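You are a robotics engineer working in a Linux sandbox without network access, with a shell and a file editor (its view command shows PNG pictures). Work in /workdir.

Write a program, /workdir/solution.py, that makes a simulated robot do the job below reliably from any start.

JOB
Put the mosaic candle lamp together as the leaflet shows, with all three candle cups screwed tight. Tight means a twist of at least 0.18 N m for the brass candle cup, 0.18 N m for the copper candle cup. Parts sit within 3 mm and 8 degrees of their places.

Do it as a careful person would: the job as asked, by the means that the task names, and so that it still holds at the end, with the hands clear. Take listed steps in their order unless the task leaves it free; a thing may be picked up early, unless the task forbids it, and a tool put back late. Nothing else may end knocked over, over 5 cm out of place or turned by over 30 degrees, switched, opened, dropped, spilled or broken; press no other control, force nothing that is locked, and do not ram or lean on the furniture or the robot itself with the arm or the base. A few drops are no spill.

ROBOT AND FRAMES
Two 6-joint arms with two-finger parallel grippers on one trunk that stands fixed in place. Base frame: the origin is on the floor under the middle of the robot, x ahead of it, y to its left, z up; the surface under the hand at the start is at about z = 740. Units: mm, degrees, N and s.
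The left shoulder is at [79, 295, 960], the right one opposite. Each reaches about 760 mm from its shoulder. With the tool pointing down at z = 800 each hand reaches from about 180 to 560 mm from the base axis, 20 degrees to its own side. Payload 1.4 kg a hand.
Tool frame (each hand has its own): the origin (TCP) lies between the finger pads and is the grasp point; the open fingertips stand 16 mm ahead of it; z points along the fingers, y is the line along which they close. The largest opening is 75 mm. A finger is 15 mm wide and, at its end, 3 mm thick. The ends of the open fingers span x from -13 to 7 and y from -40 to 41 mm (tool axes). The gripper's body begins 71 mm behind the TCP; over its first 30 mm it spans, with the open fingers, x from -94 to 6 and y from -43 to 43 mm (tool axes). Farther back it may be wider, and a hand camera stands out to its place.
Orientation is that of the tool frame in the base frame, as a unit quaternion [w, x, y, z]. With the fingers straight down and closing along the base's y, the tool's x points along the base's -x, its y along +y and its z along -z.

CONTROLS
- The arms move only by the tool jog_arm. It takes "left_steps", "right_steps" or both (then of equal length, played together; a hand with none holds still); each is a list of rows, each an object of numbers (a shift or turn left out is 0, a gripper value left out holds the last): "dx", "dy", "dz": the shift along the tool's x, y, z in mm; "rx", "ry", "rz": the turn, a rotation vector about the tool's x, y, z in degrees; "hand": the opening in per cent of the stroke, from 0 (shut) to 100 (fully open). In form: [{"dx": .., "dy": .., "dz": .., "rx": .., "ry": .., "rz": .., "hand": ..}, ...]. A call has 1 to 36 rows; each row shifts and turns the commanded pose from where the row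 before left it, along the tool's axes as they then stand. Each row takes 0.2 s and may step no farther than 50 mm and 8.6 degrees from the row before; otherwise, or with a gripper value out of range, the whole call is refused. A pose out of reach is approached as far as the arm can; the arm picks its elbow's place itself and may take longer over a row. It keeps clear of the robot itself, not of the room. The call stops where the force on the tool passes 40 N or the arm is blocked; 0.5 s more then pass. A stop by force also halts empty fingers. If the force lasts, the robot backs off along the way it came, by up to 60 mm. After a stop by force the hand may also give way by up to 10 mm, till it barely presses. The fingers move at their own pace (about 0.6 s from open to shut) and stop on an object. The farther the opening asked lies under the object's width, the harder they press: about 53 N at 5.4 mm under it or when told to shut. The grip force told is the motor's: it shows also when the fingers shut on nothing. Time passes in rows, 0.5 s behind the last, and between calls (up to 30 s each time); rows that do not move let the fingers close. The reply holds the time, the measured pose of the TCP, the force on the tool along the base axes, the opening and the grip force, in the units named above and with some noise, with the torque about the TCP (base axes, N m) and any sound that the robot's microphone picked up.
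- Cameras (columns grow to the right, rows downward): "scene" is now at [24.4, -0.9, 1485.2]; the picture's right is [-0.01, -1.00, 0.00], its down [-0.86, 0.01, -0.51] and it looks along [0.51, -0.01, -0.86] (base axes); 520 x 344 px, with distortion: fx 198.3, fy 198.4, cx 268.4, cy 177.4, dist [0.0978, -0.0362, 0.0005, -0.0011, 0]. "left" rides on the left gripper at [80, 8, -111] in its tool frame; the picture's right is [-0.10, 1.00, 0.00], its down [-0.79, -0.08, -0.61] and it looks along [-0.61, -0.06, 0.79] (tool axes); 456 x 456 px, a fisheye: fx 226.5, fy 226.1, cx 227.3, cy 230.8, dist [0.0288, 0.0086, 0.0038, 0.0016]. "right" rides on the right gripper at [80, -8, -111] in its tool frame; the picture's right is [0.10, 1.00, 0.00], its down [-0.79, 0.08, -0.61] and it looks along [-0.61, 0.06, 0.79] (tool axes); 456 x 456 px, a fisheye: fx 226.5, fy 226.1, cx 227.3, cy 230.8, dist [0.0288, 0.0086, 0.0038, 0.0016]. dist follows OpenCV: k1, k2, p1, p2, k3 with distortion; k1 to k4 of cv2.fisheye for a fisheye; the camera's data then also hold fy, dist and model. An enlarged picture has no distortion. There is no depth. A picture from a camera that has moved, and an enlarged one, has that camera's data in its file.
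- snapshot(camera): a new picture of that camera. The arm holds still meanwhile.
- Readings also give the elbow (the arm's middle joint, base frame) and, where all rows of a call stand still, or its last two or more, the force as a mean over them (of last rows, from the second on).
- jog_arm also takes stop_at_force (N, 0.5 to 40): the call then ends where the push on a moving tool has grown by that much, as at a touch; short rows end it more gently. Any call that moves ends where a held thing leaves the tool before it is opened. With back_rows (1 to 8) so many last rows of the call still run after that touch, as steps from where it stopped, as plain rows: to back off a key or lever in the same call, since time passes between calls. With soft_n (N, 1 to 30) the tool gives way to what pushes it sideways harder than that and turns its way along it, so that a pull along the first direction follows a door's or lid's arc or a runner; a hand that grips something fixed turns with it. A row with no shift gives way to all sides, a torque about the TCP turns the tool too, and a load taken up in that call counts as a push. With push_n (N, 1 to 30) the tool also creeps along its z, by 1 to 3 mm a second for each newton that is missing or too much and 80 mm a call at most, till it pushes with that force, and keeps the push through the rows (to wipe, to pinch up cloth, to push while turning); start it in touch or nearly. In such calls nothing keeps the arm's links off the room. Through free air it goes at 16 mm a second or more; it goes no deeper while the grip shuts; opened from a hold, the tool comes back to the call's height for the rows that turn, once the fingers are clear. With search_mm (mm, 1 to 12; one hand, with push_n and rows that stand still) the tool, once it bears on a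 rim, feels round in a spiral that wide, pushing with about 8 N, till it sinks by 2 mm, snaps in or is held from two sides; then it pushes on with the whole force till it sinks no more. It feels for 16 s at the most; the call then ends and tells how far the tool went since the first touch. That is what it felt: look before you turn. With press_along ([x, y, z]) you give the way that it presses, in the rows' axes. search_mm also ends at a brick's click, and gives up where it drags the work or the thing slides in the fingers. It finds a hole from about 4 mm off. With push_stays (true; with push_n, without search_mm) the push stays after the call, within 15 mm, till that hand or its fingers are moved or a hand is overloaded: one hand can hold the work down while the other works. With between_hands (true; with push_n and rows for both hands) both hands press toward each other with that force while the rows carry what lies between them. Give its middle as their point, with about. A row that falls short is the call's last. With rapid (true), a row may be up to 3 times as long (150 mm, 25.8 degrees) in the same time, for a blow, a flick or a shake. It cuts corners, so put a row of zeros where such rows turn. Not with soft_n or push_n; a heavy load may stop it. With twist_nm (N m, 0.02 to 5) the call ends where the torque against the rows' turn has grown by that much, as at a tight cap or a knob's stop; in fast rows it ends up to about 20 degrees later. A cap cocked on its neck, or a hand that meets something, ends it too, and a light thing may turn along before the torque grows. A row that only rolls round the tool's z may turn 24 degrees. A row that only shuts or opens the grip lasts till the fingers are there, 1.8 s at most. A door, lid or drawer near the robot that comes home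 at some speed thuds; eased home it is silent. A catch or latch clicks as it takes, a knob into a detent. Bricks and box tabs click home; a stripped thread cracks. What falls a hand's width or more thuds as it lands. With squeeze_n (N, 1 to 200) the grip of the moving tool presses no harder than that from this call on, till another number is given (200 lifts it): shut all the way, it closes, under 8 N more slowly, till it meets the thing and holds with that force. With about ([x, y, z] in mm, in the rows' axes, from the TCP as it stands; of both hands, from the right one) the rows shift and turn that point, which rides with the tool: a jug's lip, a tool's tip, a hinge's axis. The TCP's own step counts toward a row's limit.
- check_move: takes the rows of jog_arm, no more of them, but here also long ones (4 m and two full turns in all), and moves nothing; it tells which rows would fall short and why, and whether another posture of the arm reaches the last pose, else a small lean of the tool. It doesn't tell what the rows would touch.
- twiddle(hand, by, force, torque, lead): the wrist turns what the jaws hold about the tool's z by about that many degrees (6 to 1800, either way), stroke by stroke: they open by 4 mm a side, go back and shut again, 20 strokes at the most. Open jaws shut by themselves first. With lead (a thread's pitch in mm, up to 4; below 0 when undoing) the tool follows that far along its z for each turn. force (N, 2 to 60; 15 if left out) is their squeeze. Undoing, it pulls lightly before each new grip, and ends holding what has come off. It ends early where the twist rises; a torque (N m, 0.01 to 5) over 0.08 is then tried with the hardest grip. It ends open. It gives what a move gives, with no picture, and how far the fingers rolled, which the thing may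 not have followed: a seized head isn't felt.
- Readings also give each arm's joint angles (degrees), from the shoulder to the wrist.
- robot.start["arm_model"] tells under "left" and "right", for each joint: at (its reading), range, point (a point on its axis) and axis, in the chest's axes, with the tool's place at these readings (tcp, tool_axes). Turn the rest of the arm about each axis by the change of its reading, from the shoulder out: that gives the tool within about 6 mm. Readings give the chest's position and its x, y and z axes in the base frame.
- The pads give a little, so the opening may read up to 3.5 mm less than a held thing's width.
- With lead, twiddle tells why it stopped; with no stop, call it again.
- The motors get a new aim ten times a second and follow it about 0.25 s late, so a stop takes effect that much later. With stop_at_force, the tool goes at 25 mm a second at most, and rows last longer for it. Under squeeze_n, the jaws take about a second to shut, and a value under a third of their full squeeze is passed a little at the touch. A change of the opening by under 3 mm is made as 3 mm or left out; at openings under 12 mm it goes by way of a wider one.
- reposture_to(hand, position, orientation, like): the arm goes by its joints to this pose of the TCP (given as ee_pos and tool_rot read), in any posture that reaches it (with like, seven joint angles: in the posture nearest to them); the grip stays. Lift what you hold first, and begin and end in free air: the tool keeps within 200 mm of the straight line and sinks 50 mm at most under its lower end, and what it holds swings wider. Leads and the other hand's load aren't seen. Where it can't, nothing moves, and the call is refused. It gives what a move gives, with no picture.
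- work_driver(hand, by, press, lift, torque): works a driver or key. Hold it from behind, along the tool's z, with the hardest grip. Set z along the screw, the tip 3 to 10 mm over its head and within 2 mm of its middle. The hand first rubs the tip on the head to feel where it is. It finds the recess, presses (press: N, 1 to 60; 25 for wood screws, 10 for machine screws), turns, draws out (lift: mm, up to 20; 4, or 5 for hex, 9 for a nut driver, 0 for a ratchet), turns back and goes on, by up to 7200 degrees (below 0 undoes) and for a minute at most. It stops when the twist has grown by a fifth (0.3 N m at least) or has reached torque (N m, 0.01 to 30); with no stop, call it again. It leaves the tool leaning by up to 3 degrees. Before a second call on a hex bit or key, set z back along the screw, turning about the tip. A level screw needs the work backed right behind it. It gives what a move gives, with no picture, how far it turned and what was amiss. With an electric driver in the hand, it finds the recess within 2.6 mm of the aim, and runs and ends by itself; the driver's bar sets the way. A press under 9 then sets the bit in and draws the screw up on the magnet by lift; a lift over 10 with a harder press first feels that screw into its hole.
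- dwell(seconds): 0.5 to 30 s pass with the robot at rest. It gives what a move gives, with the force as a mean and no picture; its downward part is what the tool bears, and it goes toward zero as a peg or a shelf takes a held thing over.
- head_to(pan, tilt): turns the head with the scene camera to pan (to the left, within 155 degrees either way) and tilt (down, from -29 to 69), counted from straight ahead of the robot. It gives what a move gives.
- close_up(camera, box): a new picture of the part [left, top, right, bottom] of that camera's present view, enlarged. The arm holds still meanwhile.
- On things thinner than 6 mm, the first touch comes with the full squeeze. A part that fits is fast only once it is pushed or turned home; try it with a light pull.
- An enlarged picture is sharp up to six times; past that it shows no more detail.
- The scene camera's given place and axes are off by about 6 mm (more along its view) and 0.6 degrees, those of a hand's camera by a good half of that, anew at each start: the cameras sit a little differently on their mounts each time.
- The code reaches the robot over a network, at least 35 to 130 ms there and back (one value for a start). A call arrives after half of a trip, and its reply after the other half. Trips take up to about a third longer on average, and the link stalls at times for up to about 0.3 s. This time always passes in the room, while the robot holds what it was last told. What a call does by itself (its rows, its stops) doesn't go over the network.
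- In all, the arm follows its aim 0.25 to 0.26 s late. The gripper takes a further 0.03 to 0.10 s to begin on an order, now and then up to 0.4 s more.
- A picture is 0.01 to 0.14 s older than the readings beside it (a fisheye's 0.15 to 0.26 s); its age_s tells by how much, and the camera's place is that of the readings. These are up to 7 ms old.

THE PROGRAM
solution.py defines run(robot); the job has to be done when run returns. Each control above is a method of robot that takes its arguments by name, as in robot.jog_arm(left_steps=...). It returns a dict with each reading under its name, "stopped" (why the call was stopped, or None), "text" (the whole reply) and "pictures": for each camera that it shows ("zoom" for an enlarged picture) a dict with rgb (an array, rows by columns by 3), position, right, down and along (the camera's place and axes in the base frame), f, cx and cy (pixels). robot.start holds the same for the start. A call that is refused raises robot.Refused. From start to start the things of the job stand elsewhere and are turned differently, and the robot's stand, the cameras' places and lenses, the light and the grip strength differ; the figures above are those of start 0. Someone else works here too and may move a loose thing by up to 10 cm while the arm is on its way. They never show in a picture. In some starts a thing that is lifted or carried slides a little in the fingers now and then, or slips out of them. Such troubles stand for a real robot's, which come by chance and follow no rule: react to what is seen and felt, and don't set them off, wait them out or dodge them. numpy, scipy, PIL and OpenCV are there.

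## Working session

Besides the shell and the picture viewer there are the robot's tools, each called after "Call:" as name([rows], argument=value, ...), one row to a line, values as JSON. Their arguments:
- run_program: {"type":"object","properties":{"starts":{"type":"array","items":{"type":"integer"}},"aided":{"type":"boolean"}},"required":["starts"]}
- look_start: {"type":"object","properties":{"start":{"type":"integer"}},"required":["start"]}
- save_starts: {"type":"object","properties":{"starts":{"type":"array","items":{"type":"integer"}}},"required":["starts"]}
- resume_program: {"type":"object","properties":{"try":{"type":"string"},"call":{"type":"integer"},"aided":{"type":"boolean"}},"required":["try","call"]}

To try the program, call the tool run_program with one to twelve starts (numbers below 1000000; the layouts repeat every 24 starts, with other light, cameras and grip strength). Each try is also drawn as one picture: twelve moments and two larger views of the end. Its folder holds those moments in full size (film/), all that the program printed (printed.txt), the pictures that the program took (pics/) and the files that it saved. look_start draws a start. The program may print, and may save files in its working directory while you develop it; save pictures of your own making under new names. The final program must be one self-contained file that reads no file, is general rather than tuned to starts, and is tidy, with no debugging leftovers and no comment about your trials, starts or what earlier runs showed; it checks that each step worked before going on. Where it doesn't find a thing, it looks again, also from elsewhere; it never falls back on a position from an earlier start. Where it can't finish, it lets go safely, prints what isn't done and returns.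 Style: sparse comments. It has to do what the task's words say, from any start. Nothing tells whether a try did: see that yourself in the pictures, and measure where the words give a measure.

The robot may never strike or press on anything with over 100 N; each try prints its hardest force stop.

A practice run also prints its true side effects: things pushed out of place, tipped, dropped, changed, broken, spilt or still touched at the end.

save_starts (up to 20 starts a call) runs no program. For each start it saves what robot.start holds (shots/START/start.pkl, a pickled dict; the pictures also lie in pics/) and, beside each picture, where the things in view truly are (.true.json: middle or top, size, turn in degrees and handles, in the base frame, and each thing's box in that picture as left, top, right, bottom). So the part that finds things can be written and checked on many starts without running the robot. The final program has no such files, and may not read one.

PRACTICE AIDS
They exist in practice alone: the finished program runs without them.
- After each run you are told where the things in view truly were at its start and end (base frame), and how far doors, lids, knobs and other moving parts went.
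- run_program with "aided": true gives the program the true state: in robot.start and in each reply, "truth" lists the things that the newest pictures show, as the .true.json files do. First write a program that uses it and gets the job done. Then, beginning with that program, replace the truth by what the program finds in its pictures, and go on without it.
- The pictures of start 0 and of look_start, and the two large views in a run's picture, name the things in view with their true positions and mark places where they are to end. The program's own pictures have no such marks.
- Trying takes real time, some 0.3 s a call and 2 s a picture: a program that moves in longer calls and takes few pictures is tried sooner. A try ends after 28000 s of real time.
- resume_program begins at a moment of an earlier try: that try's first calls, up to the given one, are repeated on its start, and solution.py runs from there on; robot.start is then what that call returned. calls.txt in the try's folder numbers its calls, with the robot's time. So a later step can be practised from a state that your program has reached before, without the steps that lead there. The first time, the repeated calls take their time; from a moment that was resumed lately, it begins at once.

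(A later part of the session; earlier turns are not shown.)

View /workdir/runs/047_start1079/film.png

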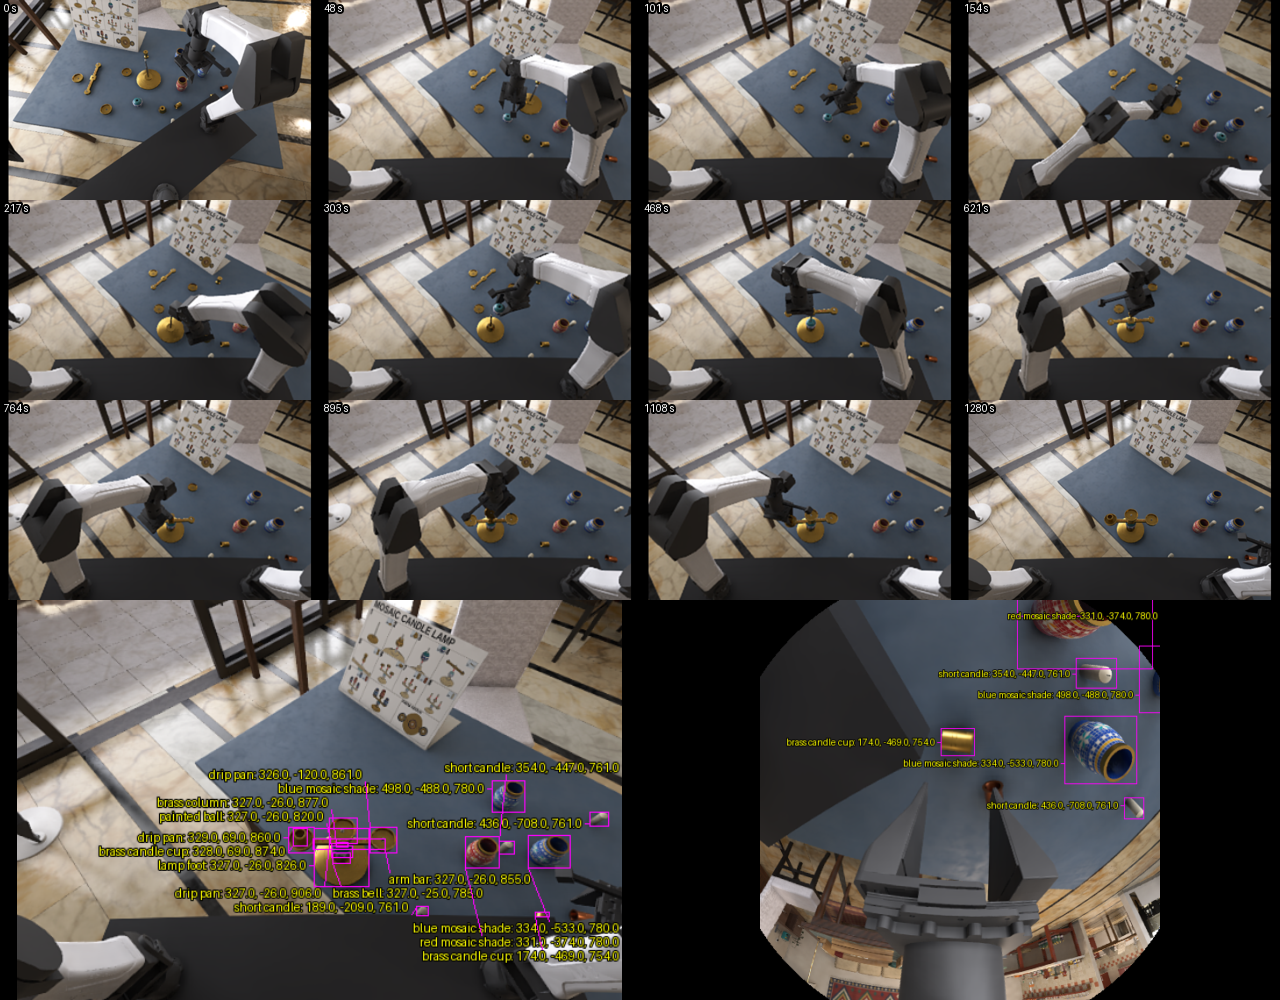

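```bash
cd /workdir; wc -l src/*; cat src/50_robot.py
```

```text
   143 src/10_base.py
   134 src/20_shapes.py
   194 src/30_vision.py
    54 src/40_belief.py
   206 src/50_robot.py
   101 src/60_things.py
   175 src/62_scan.py
   115 src/65_space.py
   424 src/70_plan.py
   229 src/80_bench.py
   191 src/85_hands.py
   359 src/90_job.py
  2325 total


# ---------------------------------------------------------------- arms and cameras

STROKE = 75.0


class Rig:
    """The link to the robot, with its newest readings."""

    def __init__(self, robot):
        self.robot, self.reply, self.belief = robot, robot.start, Belief()
        self.arms = [Arm(self, name) for name in SIDE]
        self.head = Head(self)

    def call(self, name, **arguments):
        try:
            reply = getattr(self.robot, name)(**arguments)
        except self.robot.Refused as refusal:
            raise Trouble(f"{name} refused: {refusal}") from None
        if "left_ee_pos" in reply:
            self.reply = reply
            for arm in self.arms:
                arm.read = arm.bias @ arm.reported
        return reply


class Camera:
    """Takes pictures and places them where the camera is believed to be."""

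    def view(self, picture):
        view = View(picture, screens=self.screens())
        view.slot, view.model = self.slot, self.model()
        view.T = view.model(self.rig.belief.x[self.slot])
        return view

    def blind_view(self):
        return self.view(self.sample)

    def snapshot(self, box=None):
        if box is None:
            picture = self.rig.call("snapshot", camera=self.name)["pictures"][self.name]
        else:
            picture = self.rig.call("close_up", camera=self.name, box=[int(b) for b in box])["pictures"]["zoom"]
        self.read = View(picture).T @ inv(self.mount)
        return self.view(picture)

    def close_up(self, points):
        wide = self.blind_view()
        U = wide.project(points)
        half = np.clip(((U.max(0) - U.min(0)) / wide.size).max() / 2, 1 / 12, .36) * wide.size
        middle = np.clip((U.max(0) + U.min(0)) / 2, half + 1, wide.size - half - 1)
        return self.snapshot(np.r_[middle - half, middle + half])


class Head(Camera):
    def __init__(self, rig):
        self.rig, self.name, self.sample = rig, "scene", rig.reply["pictures"]["scene"]
        self.read, self.mount, self.slot = View(self.sample).T, HERE, rig.belief.add(np.zeros(6), SCENE_DOUBT)

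    def model(self):
        read = self.read
        return lambda x: read @ nudge(x, np.zeros(3))

    def screens(self):
        return []

    def turn(self, pan, tilt):
        self.rig.call("head_to", pan=pan, tilt=tilt)
        self.rig.call("dwell", seconds=.5)
        return self.snapshot()


class Arm(Camera):
    def __init__(self, rig, name):
        self.rig, self.name, self.side, self.sample = rig, name, SIDE[name], rig.reply["pictures"][name]
        belief, camera = rig.belief, View(self.sample).T
        self.mount = pose(LENS * [1, self.side, 1], (inv(self.reported) @ camera)[:3, :3])
        self.read = self.aim = camera @ inv(self.mount)
        self.bias, self.slack, self.way_out = pose((self.read - self.reported)[:3, 3]), HERE, (0, STROKE)
        self.load, self.width, self.picked_at, self.fumbles = None, 0, None, 0
        self.slot = belief.add(ARM_GUESS, ARM_DOUBT)
        # The readings are truest in the middle of the arm's own side of the table.
        middle = pose([430, 300 * self.side, 800]) @ DOWN
        q = joints(self.side, middle)[0]
        H = belief.slopes(self.slot, lambda x: true_tool(self.side, q, x), middle[:3, 3])[:3]
        belief.learn(H, H @ belief.P @ H.T + 9 * np.eye(3), (middle - true_tool(self.side, q, self.errors))[:3, 3], 0)

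    def reading(self, key):
        return self.rig.reply[f"{self.name}_{key}"]

    @property
    def reported(self):
        return pose(self.reading("ee_pos"), Rotation.from_quat(np.roll(self.reading("tool_rot"), -1)).as_matrix())

    @property
    def q(self):
        return joints(self.side, self.read)[0]

    @property
    def gap(self):
        return self.reading("finger_gap")

    @property
    def push(self):
        return self.reading("wrist_force")[2]

    @property
    def errors(self):
        return self.rig.belief.x[self.slot]

    @property
    def tool(self):
        return true_tool(self.side, self.q, self.errors)

    def model(self):
        q = self.q
        return lambda x: true_tool(self.side, q, x) @ nudge(x[14:], self.mount[:3, 3]) @ self.mount

    def screens(self):
        return gripper_screens(self.tool, self.gap)

    def solve(self, T):
        """Joint readings at which the tool truly stands at T, and the room left to the limits."""
        x = self.errors
        q, room = joints(self.side, inv(nudge(x[8:14], shoulder(self.side))) @ T, lambda q: droop(self.side, q, x))
        return q, room

    def reading_at(self, T):
        return frames(self.side, self.solve(T)[0])[6]

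    def play(self, path, opening=None, rest=1, **options):
        """Commands these poses (as read) row by row; tells why it stopped early, if it did."""
        path = np.array([self.aim, *path])
        steps = inv(path[:-1]) @ path[1:]
        rows = [dict(zip(("dx", "dy", "dz", "rx", "ry", "rz"), map(float, [*s[:3, 3], *deg(rotvec(s))]))) for s in steps]
        rows += [{"dz": 0.0} for _ in range(rest)]
        if opening is not None:
            rows[0]["hand"] = float(np.clip(opening / STROKE, 0, 1) * 100)
        for first in range(0, len(rows), 36):
            stopped = self.rig.call("jog_arm", **{self.name + "_steps": rows[first:first + 36]}, **options)["stopped"]
            if stopped:
                break
        self.aim = self.read if stopped or "push_n" in options else path[-1]
        return stopped

    def shift(self, start, end, pace=25, **options):
        """Moves the command along a straight line by as much as takes the tool from start to end."""
        count = int(max(norm((end - start)[:3, 3]) / pace, deg(norm(rotvec(inv(start) @ end))) / 7)) + 1
        path = self.reading_at(between(start, end, np.arange(count + 1) / count))
        return self.play(path[1:] @ inv(path[0]) @ self.aim, **options)

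    def line(self, T, **options):
        return self.shift(self.tool, T, **options)

    def miss(self, T):
        d = inv(T) @ self.tool
        return norm(d[:3, 3]) + deg(norm(rotvec(d)))

    def settle(self, T, within=1.0, tries=5):
        for _ in range(tries):
            if self.miss(T) < within:
                break
            self.line(T)

    def lower(self, goal, step=3, steer=1.0):
        """Sinks to the goal, or till something bears the hand; tells how far above the goal it stays."""
        strain, sent = 0, 0
        while True:
            T = self.tool
            height = (T - goal)[2, 3]
            if height < .7:
                return height
            drop = np.clip(height, 2, step if steer == 1 else np.clip(height / 4 - 2, step, 9))
            stopped = self.shift(T, up(-drop) @ between(T, up(height) @ goal, steer), rest=2)
            sent += drop
            strain = max(0, strain + drop - 1.3 * (T - self.tool)[2, 3]) * (sent > 6)
            if stopped or strain > np.interp(self.push, [2, 3, 8, 9, 14], [9, 3, 3, .5, -.1]):
                self.shift(T, up(0 if stopped else max(strain, self.push / 3)) @ T)
                return (self.tool - goal)[2, 3]

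    def roll(self, T, by, sink=0, **options):
        """Turns the tool from T about its own z, by degrees."""
        share = np.linspace(0, 1, int(abs(by) / 8.3) + 2)
        q = self.solve(up(-sink * np.sqrt(share)) @ T @ spin(2, rad(by) * share))[0]
        return self.play(frames(self.side, q[1:] - q[0] + joints(self.side, self.aim)[0])[6], **options)

    def sweep(self, stations, **options):
        """Moves through these joint angles."""
        path, q = [], self.q
        for goal in stations:
            count = 1
            while True:
                poses = frames(self.side, np.linspace(q, goal, count + 1))[6]
                steps = inv(poses[:-1]) @ poses[1:]
                if norm(steps[:, :3, 3], axis=1).max() < 36 and deg(norm(rotvec(steps), axis=1)).max() < 7.5:
                    break
                count += 1
            path, q = [*path, *poses[1:]], goal
        lag = between(inv(self.read) @ self.aim, HERE, np.minimum(np.arange(1, len(path) + 1) / 6, 1))
        stopped = self.play(np.array(path) @ lag, rest=3, **options)
        self.aim = between(self.aim, self.read, .3)
        return stopped

    def fingers(self, opening, **options):
        self.play([], opening, **options)
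```

```bash
cd /workdir; cat src/85_hands.py
```

```text
# ---------------------------------------------------------------- picking up, setting down and sliding

SQUEEZE = {"shade": 25, "candle": 15}
STUCK = 9  # N of pull: more than any one part weighs


def righted(tool, thing, goal):
    """The tool pose, near the planned one, that brings the held part to the goal."""
    T, axis = tool @ thing.seat, goal[:3, 2]
    if abs(axis[2]) < .9:
        axis = apply(spin(2, heading(T[:3, 2]) - heading(axis)), axis)
    turn = nudge(np.r_[np.zeros(3), swing(T[:3, 2], axis)], np.zeros(3))
    if thing.kind == "bar":
        turn = spin(2, wrap(heading(goal[:3, 0]) - heading((turn @ T)[:3, 0]), np.pi)) @ turn
    middle = [0, 0, HEIGHT[thing.kind] / 2]
    return pose(apply(goal, middle) - apply(turn @ T, middle)) @ turn @ tool


class Hands(Bench):
    def hover(self, arm, T, opening):
        """Goes to a pose from which the hand will work straight down, and notes the way back."""
        self.travel(arm, T, None if arm.load else opening)
        arm.way_out = T[2, 3], opening

    def go(self, arm, T):
        if stopped := arm.line(T, rest=2):
            raise Trouble(f"the {arm.name} hand was stopped ({stopped})")
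        arm.settle(T, 3, 2)

    def draw_up(self, arm, height):
        """Lifts the hand. A load that sticks to the lamp is lowered again and let go."""
        aim, count = arm.aim, int(height / 12) + 1 if arm.load and arm.load.raised else 1
        for _ in range(count):
            arm.shift(arm.tool, up(height / count) @ arm.tool, pace=14, rest=2)
            if arm.load and arm.load.raised and arm.push < -STUCK:
                arm.play(between(arm.aim, aim, np.linspace(0, 1, 9)), rest=2)
                self.lose(arm.load)
                self.let_go(arm)
                raise Trouble("a part sticks to the lamp")

    def rise(self, arm):
        height = arm.way_out[0] - arm.tool[2, 3]
        if height > 8:
            self.draw_up(arm, height)
        arm.way_out = 0, arm.way_out[1]

    def let_go(self, arm):
        arm.fingers(arm.way_out[1], rest=3)
        arm.load = None
        self.rise(arm)

    def roomy(self, thing, move, tool):
        rows = self.rows([thing], self.things)
        return effort(move.arm, tool[None], move.grip.opening, rows, [0, 25])[0] < NEVER

    def take(self, thing, move):
        """Closes the hand on a part."""
        arm, grip, lift = move.arm, move.grip, lifts_for(thing.kind)[-1]
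        thing.grips_tried[arm.name, grip.key] += 1
        self.use(arm)
        self.hover(arm, up(lift) @ thing.T @ move.hold, grip.opening)
        if (thing.lying or thing.strayed) and thing.kind not in ("foot", "bar") and not self.lies_as_thought(arm, thing):
            raise Trouble(f"the {thing} lies otherwise than it seemed")
        seen = self.sight(arm, thing)
        self.glance(arm, thing.middle)
        if not self.roomy(thing, move, thing.T @ move.hold):
            raise Trouble(f"there is less room round the {thing} than it seemed")
        above = thing.corners()[:, 2].max() + 24 - (seen @ move.hold)[2, 3]
        for height in [above] * int(above < lift - 15) + [10]:
            self.go(arm, up(height) @ seen @ move.hold)
            seen = self.sight(arm, thing) if self.exposure(arm, thing) > .35 else seen
        arm.settle(up(8) @ seen @ move.hold, 2)
        if arm.lower(seen @ move.hold, 4) > 5:
            raise Trouble(f"the hand does not get down to the {thing}")
        arm.slack = inv(arm.read) @ arm.aim
        arm.fingers(0, squeeze_n=SQUEEZE.get(thing.kind, 200), rest=4)
        if not grip.width - 7 < arm.gap < grip.width + (9 if thing.lying else 3):
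            thing.loosen(4)
            raise Trouble(f"the hand missed the {thing}")
        arm.width = arm.gap
        return seen

    def pick(self, thing, move):
        arm, seen = move.arm, self.take(thing, move)
        seat = inv(arm.tool) @ seen
        thing.carrier, thing.seat = arm, pose(-apply(seat, [0, 0, HEIGHT[thing.kind] / 2]) * EY) @ seat
        arm.load, arm.picked_at, arm.fumbles = thing, arm.tool, 0
        self.rise(arm)
        self.check_load(arm)

    def check_load(self, arm):
        thing = arm.load
        if not self.in_hand(arm):
            raise Trouble(f"the {thing} has slipped")

    def placing(self, thing, move, goal):
        place = righted(move.place, thing, goal)
        if not self.roomy(thing, move, up(2) @ place):
            raise Trouble(f"the {thing} sits badly in the hand")
        return place

    def set_down(self, thing, move):
        arm, goal = move.arm, move.goal
        self.hover(arm, up(100) @ self.placing(thing, move, goal), move.grip.opening)
        self.glance(arm, goal[:3, 3])
        self.check_load(arm)
        self.go(arm, up(18) @ self.placing(thing, move, goal))
        self.check_load(arm)
        place = self.placing(thing, move, goal)
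        arm.settle(up(14) @ place, 1.5)
        if arm.lower(up(-6) @ place) > 12:
            raise Trouble(f"something is in the way of the {thing}")
        seat = resting(thing.kind, min(PITCHES[thing.kind], key=lambda pitch: abs(pitch - lean(goal))))
        thing.put(pose(thing.middle) @ spin(2, heading(thing.T[:3, 0 if goal[2, 2] > .9 else 2])), seat)
        self.let_go(arm)
        self.sight(arm, thing)

    def back_off(self, arm):
        """Draws a hand up out of a step that has gone wrong, and sees whether it has lost its load."""
        if arm.load is None and arm.way_out[0]:
            self.let_go(arm)
        self.rise(arm)
        if arm.load:
            arm.fingers(0, rest=5)
        if arm.load and arm.gap < 4:
            print(f"The {arm.load} has fallen out of the hand.")
            self.lose(arm.load)
            arm.load = None

    def unload(self, arm):
        """Sets the load down at a free place or, failing that, by feel where it came from."""
        thing, arm.fumbles = arm.load, arm.fumbles + 1
        move = arm.fumbles < 3 and self.in_hand(arm) and self.carry(thing)
        if move:
            return self.set_down(thing, move)
        self.hover(arm, up(110) @ arm.picked_at, min(arm.gap + 14, STROKE))
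        self.go(arm, up(50) @ arm.picked_at)
        arm.lower(up(-4) @ arm.picked_at)
        self.lose(thing)
        self.let_go(arm)

    def slide(self, thing, move):
        """Drags a part over the table, and gives the jaws' gap. The hand bears most of the foot's weight, or it would tip."""
        self.take(thing, move)
        arm, at = move.arm, move.arm.tool
        seat, level, share = inv(at) @ thing.T, at[2, 3], 13 if thing is self.foot else 0
        path = [T for a, b in zip([at, *move.place], move.place) for T in between(a, b, [.5, 1])]
        try:
            for T in [at] * 5 + path + path[-1:] * 4:
                rise = arm.tool[2, 3] - level
                ease = np.clip((arm.push + share) / 2, -3, np.clip(6 - rise, 0, 4)) if share else -np.clip(rise - 1, 0, 2) * (arm.push < 3)
                start = between(up(level - at[2, 3]) @ at, up(-rise) @ arm.tool, .3)
                if arm.shift(start, up(level + ease - T[2, 3]) @ T, pace=7, rest=0) or arm.miss(T) > 60 or arm.gap < arm.width - 5:
                    raise Trouble(f"the {thing} does not slide")
                at = T
        finally:
            flat = pose(((arm.tool - at) @ seat)[:3, 3] * [1, 1, 0]) @ at
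            for T in between(arm.aim, arm.reading_at(flat) @ arm.slack, np.linspace(.1, 1, 10)):
                if arm.play([T]) or arm.push > 0:
                    break
            T, gap = arm.tool @ seat, arm.gap
            if thing is self.foot:
                T = T @ spin(2, wrap(heading(arm.tool[:3, 1]) - heading(T[:3, 0]), np.pi / 2))
            thing.put(T, doubt=4)
            self.let_go(arm)
        self.sight(arm, thing)
        return gap

    def push(self, thing, move):
        """Pushes a part aside with shut fingertips and backs out the same way; then it has to be found anew."""
        arm, middle, track = move.arm, thing.middle, []
        thing.grips_tried[arm.name, move.grip.key] += 1
        self.use(arm)
        self.hover(arm, up(100) @ move.place[0], 0)
        self.glance(arm, middle)
        self.go(arm, up(40) @ move.place[0])
        if self.look(arm, thing) is not None and norm(thing.middle - middle) > 6:
            raise Trouble(f"the {thing} is not quite where it seemed")
        try:
            for T in move.place:
                track.append(arm.tool)
                if arm.line(T, pace=7, rest=2) or arm.miss(T) > 25:
                    break
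                arm.settle(T, 3, 1)
        finally:
            for T in track[::-1]:
                arm.line(T, pace=14)
            self.lose(thing)
        raise Trouble(f"the {thing} has been pushed aside")
```

```bash
cd /workdir; cat src/90_job.py
```

```text
# ---------------------------------------------------------------- the job

TIGHT = .38  # N m over the wrist's own friction: twice what is asked, as the reading is rough
THREAD = 3.2  # how far over its seat a cup rests before it is turned
BAR_PLAY = 5.3  # degrees that the bar can turn either way on the square rod


class Job(Hands):
    def __init__(self, rig):
        super().__init__(rig)
        self.bar = next(thing for thing in self.missing if thing.kind == "bar")
        self.stacks, self.done, self.slack_cup = {side: [] for side in (1, 0, -1)}, 0, None

    def fetch(self, thing, target=None, entry=None, keep_out=(), depth=0):
        """Gets a part into the right hand for the target, or else out of the way."""
        for _ in range(10):
            move = self.carry(thing, target, entry, keep_out)
            if move is None:
                blockers, space = self.crowding(thing)
                if blockers and depth < 3:
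                    for other in blockers:
                        self.fetch(other, keep_out=[*keep_out, space], depth=depth + 1)
                elif depth < 4:
                    self.haul(thing, depth)
                else:
                    break
            else:
                self.pick(thing, move)
                if move.final:
                    return move
                self.set_down(thing, move)
                if target is None:
                    return None
        raise Trouble(f"no way to move the {thing}")

    def haul(self, thing, depth=0):
        """Clears a way for a part, and slides or pushes it."""
        drag = {"foot": self.drag_foot, "bar": self.drag_bar, "pan": self.drag_pan}.get(thing.kind)
        for plan, act in [(drag, self.slide)] * bool(drag) + [(self.push_part, self.push)] * (thing is not self.foot):
            for _ in range(8):
                move, blockers, space = plan(thing)
                if move is None:
                    break
                if thing is self.foot:
                    self.site = move.goal
                    blockers += [other for other in self.trapped() if other not in blockers]
                if not blockers:
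                    return act(thing, move)
                for other in blockers:
                    self.fetch(other, keep_out=[space], depth=depth + 1)
        raise Trouble(f"no way to slide the {thing}")

    def site_foot(self):
        """Brings the foot to where both arms reach the whole lamp."""
        if self.foot in self.missing:
            self.stale = True
            raise Trouble("the foot is not to be seen")
        self.site = self.foot.T
        self.square_rod()
        for _ in range(3):
            on_flats = self.haul(self.foot) < 8.7
            self.square_rod(4 if on_flats else np.inf)
            if awkwardness(self.foot.T) < awkwardness(self.site) + 3:
                break
        self.site, self.foot.fitted = self.foot.T, True

    def anchor(self, side):
        return self.bar if side else self.foot

    def seat_for(self, side, z):
        """A place on the lamp, in its anchor's frame."""
        if side:
            return pose([np.sign(self.bar.T[1, 0]) * side * ARM_REACH, 0, z - self.bar.seat[2, 3]])
        return inv(self.foot.T) @ across(self.foot.T) @ up(z)

    def look_at_lamp(self, arm, side, top, tries=2):
        anchor = self.anchor(side)
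        T = anchor.T @ self.seat_for(side, 0)
        low = [-34, -34, min(top - 30, 114 if side else 159)] if side or len(self.stacks[0]) > 3 else [-66, -66, 0]
        frame = np.vstack([apply(T, box_corners(low, np.abs(low))[::2]), apply(T, box_corners([-15, -15, top], [15, 15, top]))])
        return self.look(arm, anchor, self.stacks[side], frame, apply(T, [0, 0, top]), tries)

    def inspect(self, arm, thing, side, z):
        """A part's pose as it is seen on the lamp, and that pose counted from its seat."""
        anchor, (low, high) = self.anchor(side), EXTENT[thing.kind]
        home, below = anchor.T @ self.seat_for(side, z), [each for each in (anchor, *self.stacks[side]) if each is not thing]
        view = arm.close_up(apply(home, box_corners(np.minimum(low, -30) * [1, 1, .3] - 8, np.maximum(high, 30) + 8)))
        plays, doubt, rod = [HERE], (1.5, 1.5, 1, .003, .003, .002), anchor.T[:3, 3]
        if side:
            # The bar has play on the rod: it swings and see-saws.
            hinge, doubt = unit(np.cross(EZ, home[:3, 3] - rod)), (2, 2, 3, .02, .02, .02)
            plays = [nudge(np.r_[0, 0, 0, rad(dip * hinge + turn * EZ)], rod) for dip in (0, 2.5, 5) for turn in (0, -3, 3)]
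        bases = [Fit([view], [(shape, play @ T) for each in below for shape, T in each.bodies], home[:3, 3], doubt, 7,
                     self.others(thing, *below), solids(thing.kind, play @ home)) for play in plays]
        best = np.argmax([base.match for base in bases])
        home = bases[best].M @ plays[best] @ home
        fit = max((Fit([view], solids(thing.kind, T), home[:3, 3], (2, 2, 3, .04, .04, .05), 4, self.others(thing))
                   for T in (thing.T, *up(np.array([0, 5, 10, 16])) @ home)), key=lambda fit: fit.match)
        seen = fit.M @ fit.bodies[0][1]
        return (seen, inv(home) @ seen) if min(bases[best].match, fit.match) > .5 and fit.count > 35 else (None, None)

    def confirm(self, thing, side, z, arm=None):
        """Looks, from other places too if need be, whether a part sits where it belongs."""
        anchor, perch = self.anchor(side), None
        thing.carrier, thing.seat = anchor, self.seat_for(side, z)
        for yaws in [()] * bool(arm) + [(-15, 0, 15), (45, 60, 75), (-45, -60, -75)]:
            if yaws:
                arm = self.viewpoint(self.nearest_arms(thing), thing, yaws, [0, 15, 30], [90, 120, 150, 180])
            if arm:
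                self.look_at_lamp(arm, side, z + HEIGHT[thing.kind])
                seen, off = self.inspect(arm, thing, side, z)
                if seen is not None:
                    if norm(off[:2, 3]) < 3.5 and off[2, 3] < 3.5 + THREAD * (thing.kind == "cup") and lean(off) < 7:
                        return self.enrol(thing, side, z, seen)
                    perch = seen
        if perch is None:
            self.lose(thing)
        else:
            thing.lay(perch)
            thing.bound_for = side, z
        raise Trouble(f"the {thing} is not in its place")

    def enrol(self, thing, side, z, seen):
        thing.fitted, thing.bound_for = True, None
        if thing is self.bar:
            thing.put(seen, up(z), 1.5)
        else:
            self.stacks[side].append(thing)
        if thing.kind == "cup":
            self.slack_cup = thing
        else:
            self.done += 1

    def aside(self, arm, tool, points):
        """The pose nearest to the given one from which the load does not hide the points."""
        view, rows = arm.blind_view(), self.rows()
        shifts = np.array([(x, y, 0) for x in range(-72, 73, 8) for y in range(-72, 73, 8)])
        for T in pose(shifts[np.argsort(norm(shifts, axis=1))]) @ tool:
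            X = apply(arm.tool @ inv(T), points)
            if (view.shows(X).all() and not any(hides(shape, apply(inv(P), X), apply(inv(P), view.eye)).any() for shape, P in arm.load.bodies)
                    and effort(arm, T[None], arm.gap, rows, [0])[0] < NEVER
                    and clearance(carried(SKIN[arm.load.kind], T[None] @ arm.load.seat), rows)[0] > 4):
                return T
        return tool

    def seek(self, arm):
        """Feels round for the hole, and follows it down."""
        down = -arm.read[2, :3]
        arm.play([], rest=3, push_n=3, search_mm=4, press_along=[float(d) for d in down])

    def present(self, thing, move, side, z, top):
        """Brings the held part over its place."""
        arm, anchor, seat, entry = move.arm, self.anchor(side), self.seat_for(side, z), top - z
        mouth = apply(anchor.T @ seat @ up(entry), box_corners([-9, -9, -6], [9, 9, 0]))
        self.hover(arm, self.aside(arm, up(entry + 22) @ self.placing(thing, move, anchor.T @ seat), mouth), move.grip.opening)
        self.check_load(arm)
        anchor.loosen(1.5)
        if self.look_at_lamp(arm, side, top) is None:
            self.stale = True
            raise Trouble("the lamp is not where it was")
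        self.go(arm, up(entry + 20) @ self.placing(thing, move, anchor.T @ seat))

    def line_up(self, thing, move, side, z, top):
        """Centres the held part just over the rod or stud; gives the tool's pose at which it would be home."""
        arm, anchor, seat = move.arm, self.anchor(side), self.seat_for(side, z)
        place = righted(move.place, thing, anchor.T @ seat)
        for _ in range(3):
            arm.settle(up(top - z + 12) @ place, 1.5)
            seen = self.look_at_lamp(arm, side, top, 1)
            self.check_load(arm)
            home = (anchor.T if seen is None else seen) @ seat
            place = righted(move.place, thing, home)
            if norm((thing.T - home)[:2, 3]) < 1.5:
                break
        return place

    def thread_on(self, arm, place, entry):
        """Lowers a part over the rod or stud, or into its cup; tells whether it got home."""
        left = arm.lower(up(entry - 6) @ place, 2) + entry - 6
        for attempt in range(4):
            if left < entry - 3:
                left = arm.lower(up(-5) @ place, 4, .3) - 5
            elif attempt:
                break
            if arm.load is self.bar and 5 < left < 16:
                place, left = self.key_bar(arm, place, left)
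            if left < 3 + .6 * attempt:
                return True
            self.seek(arm)
            left = (arm.tool - place)[2, 3]
        return False

    def key_bar(self, arm, place, rest):
        """Turns the bar to and fro on the rod's shoulder till its square hole takes."""
        for angle in rad([6, -6, 12, -12, 18, -18, 24, -24, 0]):
            turned = nudge(np.r_[np.zeros(5), angle], self.foot.middle) @ place
            arm.settle(up(rest + 2) @ turned, 1.5, 3)
            left = arm.lower(up(-5) @ turned, 3, .3) - 5
            if left < rest - 3:
                self.rig.belief.x[self.foot.slot[2]] += angle
                break
        return turned, left

    def set_on_stud(self, arm, place, side, z):
        """Lowers a cup onto its thread. The bar tips under a push, so only a look tells whether it has entered."""
        arm.lower(up(1) @ place, 2)
        for attempt in range(2):
            if attempt:
                self.seek(arm)
            seen, off = self.inspect(arm, arm.load, side, z)
            if seen is not None and off[2, 3] < THREAD + 2.5 and norm(off[:2, 3]) < 2.5:
                return True
        return False

    def step(self, kind, colour, side, z, top):
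        for thing in self.missing:
            if thing.bound_for == (side, z):
                thing.bound_for = None
                self.missing.remove(thing)
                self.things.append(thing)
                return self.confirm(thing, side, z)
        for thing in self.trapped() if kind == "bar" else ():
            self.fetch(thing)
        choice = [thing for thing in self.loose() if (thing.kind, thing.colour) == (kind, colour)]
        if not choice:
            self.stale = True
            raise Trouble(f"no {colour} {kind} is to be seen")
        thing = max(choice, key=lambda thing: (thing.raised, side * thing.T[1, 3]))
        move = self.fetch(thing, self.anchor(side).T @ self.seat_for(side, z), top - z + 22)
        arm, thing.bound_for = move.arm, (side, z)
        self.present(thing, move, side, z, top)
        for _ in range(4):
            place = self.line_up(thing, move, side, z, top)
            if self.set_on_stud(arm, place, side, z) if kind == "cup" else self.thread_on(arm, place, top - z):
                break
            self.draw_up(arm, max(0, top - z + 12 - (arm.tool - place)[2, 3]))
        else:
            raise Trouble(f"the {thing} does not go on")
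        thing.carrier, thing.seat, thing.bound_for = self.anchor(side), self.seat_for(side, z), None
        self.let_go(arm)
        self.confirm(thing, side, z, arm)

    def widest_stroke(self, cup):
        """The arm that can turn the cup farthest in one go, and the headings from and to which."""
        yaws, rows, best = np.arange(-176, 177, 4.0), self.rows([cup], self.lamp()), (0, None, 0, 0)
        poses = cup.T @ up(28) @ spin(2, -heading(cup.T[:3, 0])) @ aimed(rad(yaws), 0)
        for arm in self.nearest_arms(cup):
            q, room = arm.solve(poses)
            free = (effort(arm, poses, 42, rows, [0, 35]) < NEVER) & (room > 3) & (np.abs(q[:, 5]) < Q_HIGH[5] - rad(8))
            for usable, run in itertools.groupby(zip(free, yaws), lambda each: each[0]):
                run = [yaw for _, yaw in run]
                if usable and run[-1] - run[0] > best[0] + 20:
                    best = run[-1] - run[0], arm, run[-1], run[0]
        if best[1] is None:
            raise Trouble(f"no room to turn the {cup}")
        return best[1:]

    def tighten(self, arm, T):
        """Twists with the hardest grip; gives the torque that the cup bore, and how far the hand has turned."""
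        arm.roll(T, 8, rest=3)
        idle, turned = arm.reading("ft_torque")[2], 8
        arm.fingers(0, squeeze_n=200, rest=4)
        while True:
            arm.roll(T @ spin(2, rad(turned)), 5, rest=3)
            torque, turned = arm.reading("ft_torque")[2] - idle, turned + 5
            if torque > TIGHT or torque < (turned - 13) * .008 or turned > 50:
                return torque, turned

    def square_bar(self, arm, T):
        """Tightening swings the bar to the end of its play; this swings it back by the cup at T."""
        turn = nudge(np.r_[np.zeros(5), rad(BAR_PLAY)], self.foot.middle)
        arm.fingers(0, squeeze_n=12, rest=4)
        arm.settle(turn @ T)
        self.bar.put(turn @ self.bar.T, self.bar.seat, 1.5)

    def screw(self, cup, side, z):
        """Runs a cup down with a light grip, which slips when it is home, and then tightens it."""
        arm, first, last = self.widest_stroke(cup)
        self.use(arm)
        self.hover(arm, pose(cup.T[:3, 3] + 63 * EZ) @ aimed(rad(first), 0), 42)
        torque, total = 0, 0
        while total < 2600:
            self.anchor(side).loosen(2)
            self.look_at_lamp(arm, side, z + HEIGHT["cup"])
            seen, off = self.inspect(arm, cup, side, z)
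            if seen is None:
                raise Trouble(f"the {cup} is not to be seen on its stud")
            T, turned = pose([*seen[:2, 3], TABLE + z + 28]) @ aimed(rad(first), 0), 0
            arm.settle(T, 2, 3)
            if torque > TIGHT:
                if off[2, 3] > 2:
                    raise Trouble(f"the {cup} binds before it is home")
                print(f"The {cup} is tight at {torque:.2f} N m.")
                if side < 0:
                    self.square_bar(arm, T)
                self.slack_cup, self.done = None, self.done + 1
                return self.let_go(arm)
            if off[2, 3] < .8 or total > 1000:
                torque, turned = self.tighten(arm, T)
            if torque <= TIGHT:
                arm.fingers(0, squeeze_n=12, rest=4)
                if arm.gap < 20 or arm.roll(T @ spin(2, rad(turned)), first - last - turned, 1.5):
                    raise Trouble(f"the {cup} does not turn")
                total, turned = total + first - last, first - last
            arm.fingers(42, rest=2)
            arm.roll(T @ spin(2, rad(turned)), -turned, -1.5 * (torque <= TIGHT), rest=2)
        raise Trouble(f"the {cup} does not get tight")

    def advance(self):
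        for arm in self.rig.arms:
            self.back_off(arm)
        loaded = [arm for arm in self.rig.arms if arm.load]
        if self.stale:
            self.survey()
        elif loaded:
            self.unload(loaded[0])
        elif self.uncalibrated:
            self.calibrate(self.uncalibrated[0])
            del self.uncalibrated[0]
            self.stale = self.stale or bool(self.missing and not self.uncalibrated)
        elif not self.foot.fitted:
            self.site_foot()
        elif self.slack_cup:
            self.screw(self.slack_cup, *STEPS[self.done][2:4])
        else:
            self.step(*STEPS[self.done])

    def assemble(self):
        """Works through the leaflet; whatever goes wrong is tidied up, looked at anew and tried again."""
        setbacks = collections.Counter()
        while self.done < len(STEPS):
            try:
                self.advance()
            except MISHAPS as trouble:
                stage = self.done, self.foot.fitted
                setbacks[stage] += 1
                if setbacks[stage] > 15:
                    raise
                print(f"Trying again: {trouble}.")

    def withdraw(self):
        for arm in self.rig.arms * 3:
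            with contextlib.suppress(*MISHAPS):
                self.back_off(arm)
                if arm.load:
                    self.unload(arm)
                self.park(arm)


def run(robot):
    job = Job(Rig(robot))
    try:
        job.assemble()
        print("The lamp is put together and its three cups are tight.")
    except MISHAPS as trouble:
        print(f"Stopped: {trouble}. Not done:", ", ".join(f"{colour} {kind}" for kind, colour, *_ in STEPS[job.done:]))
    job.withdraw()
```

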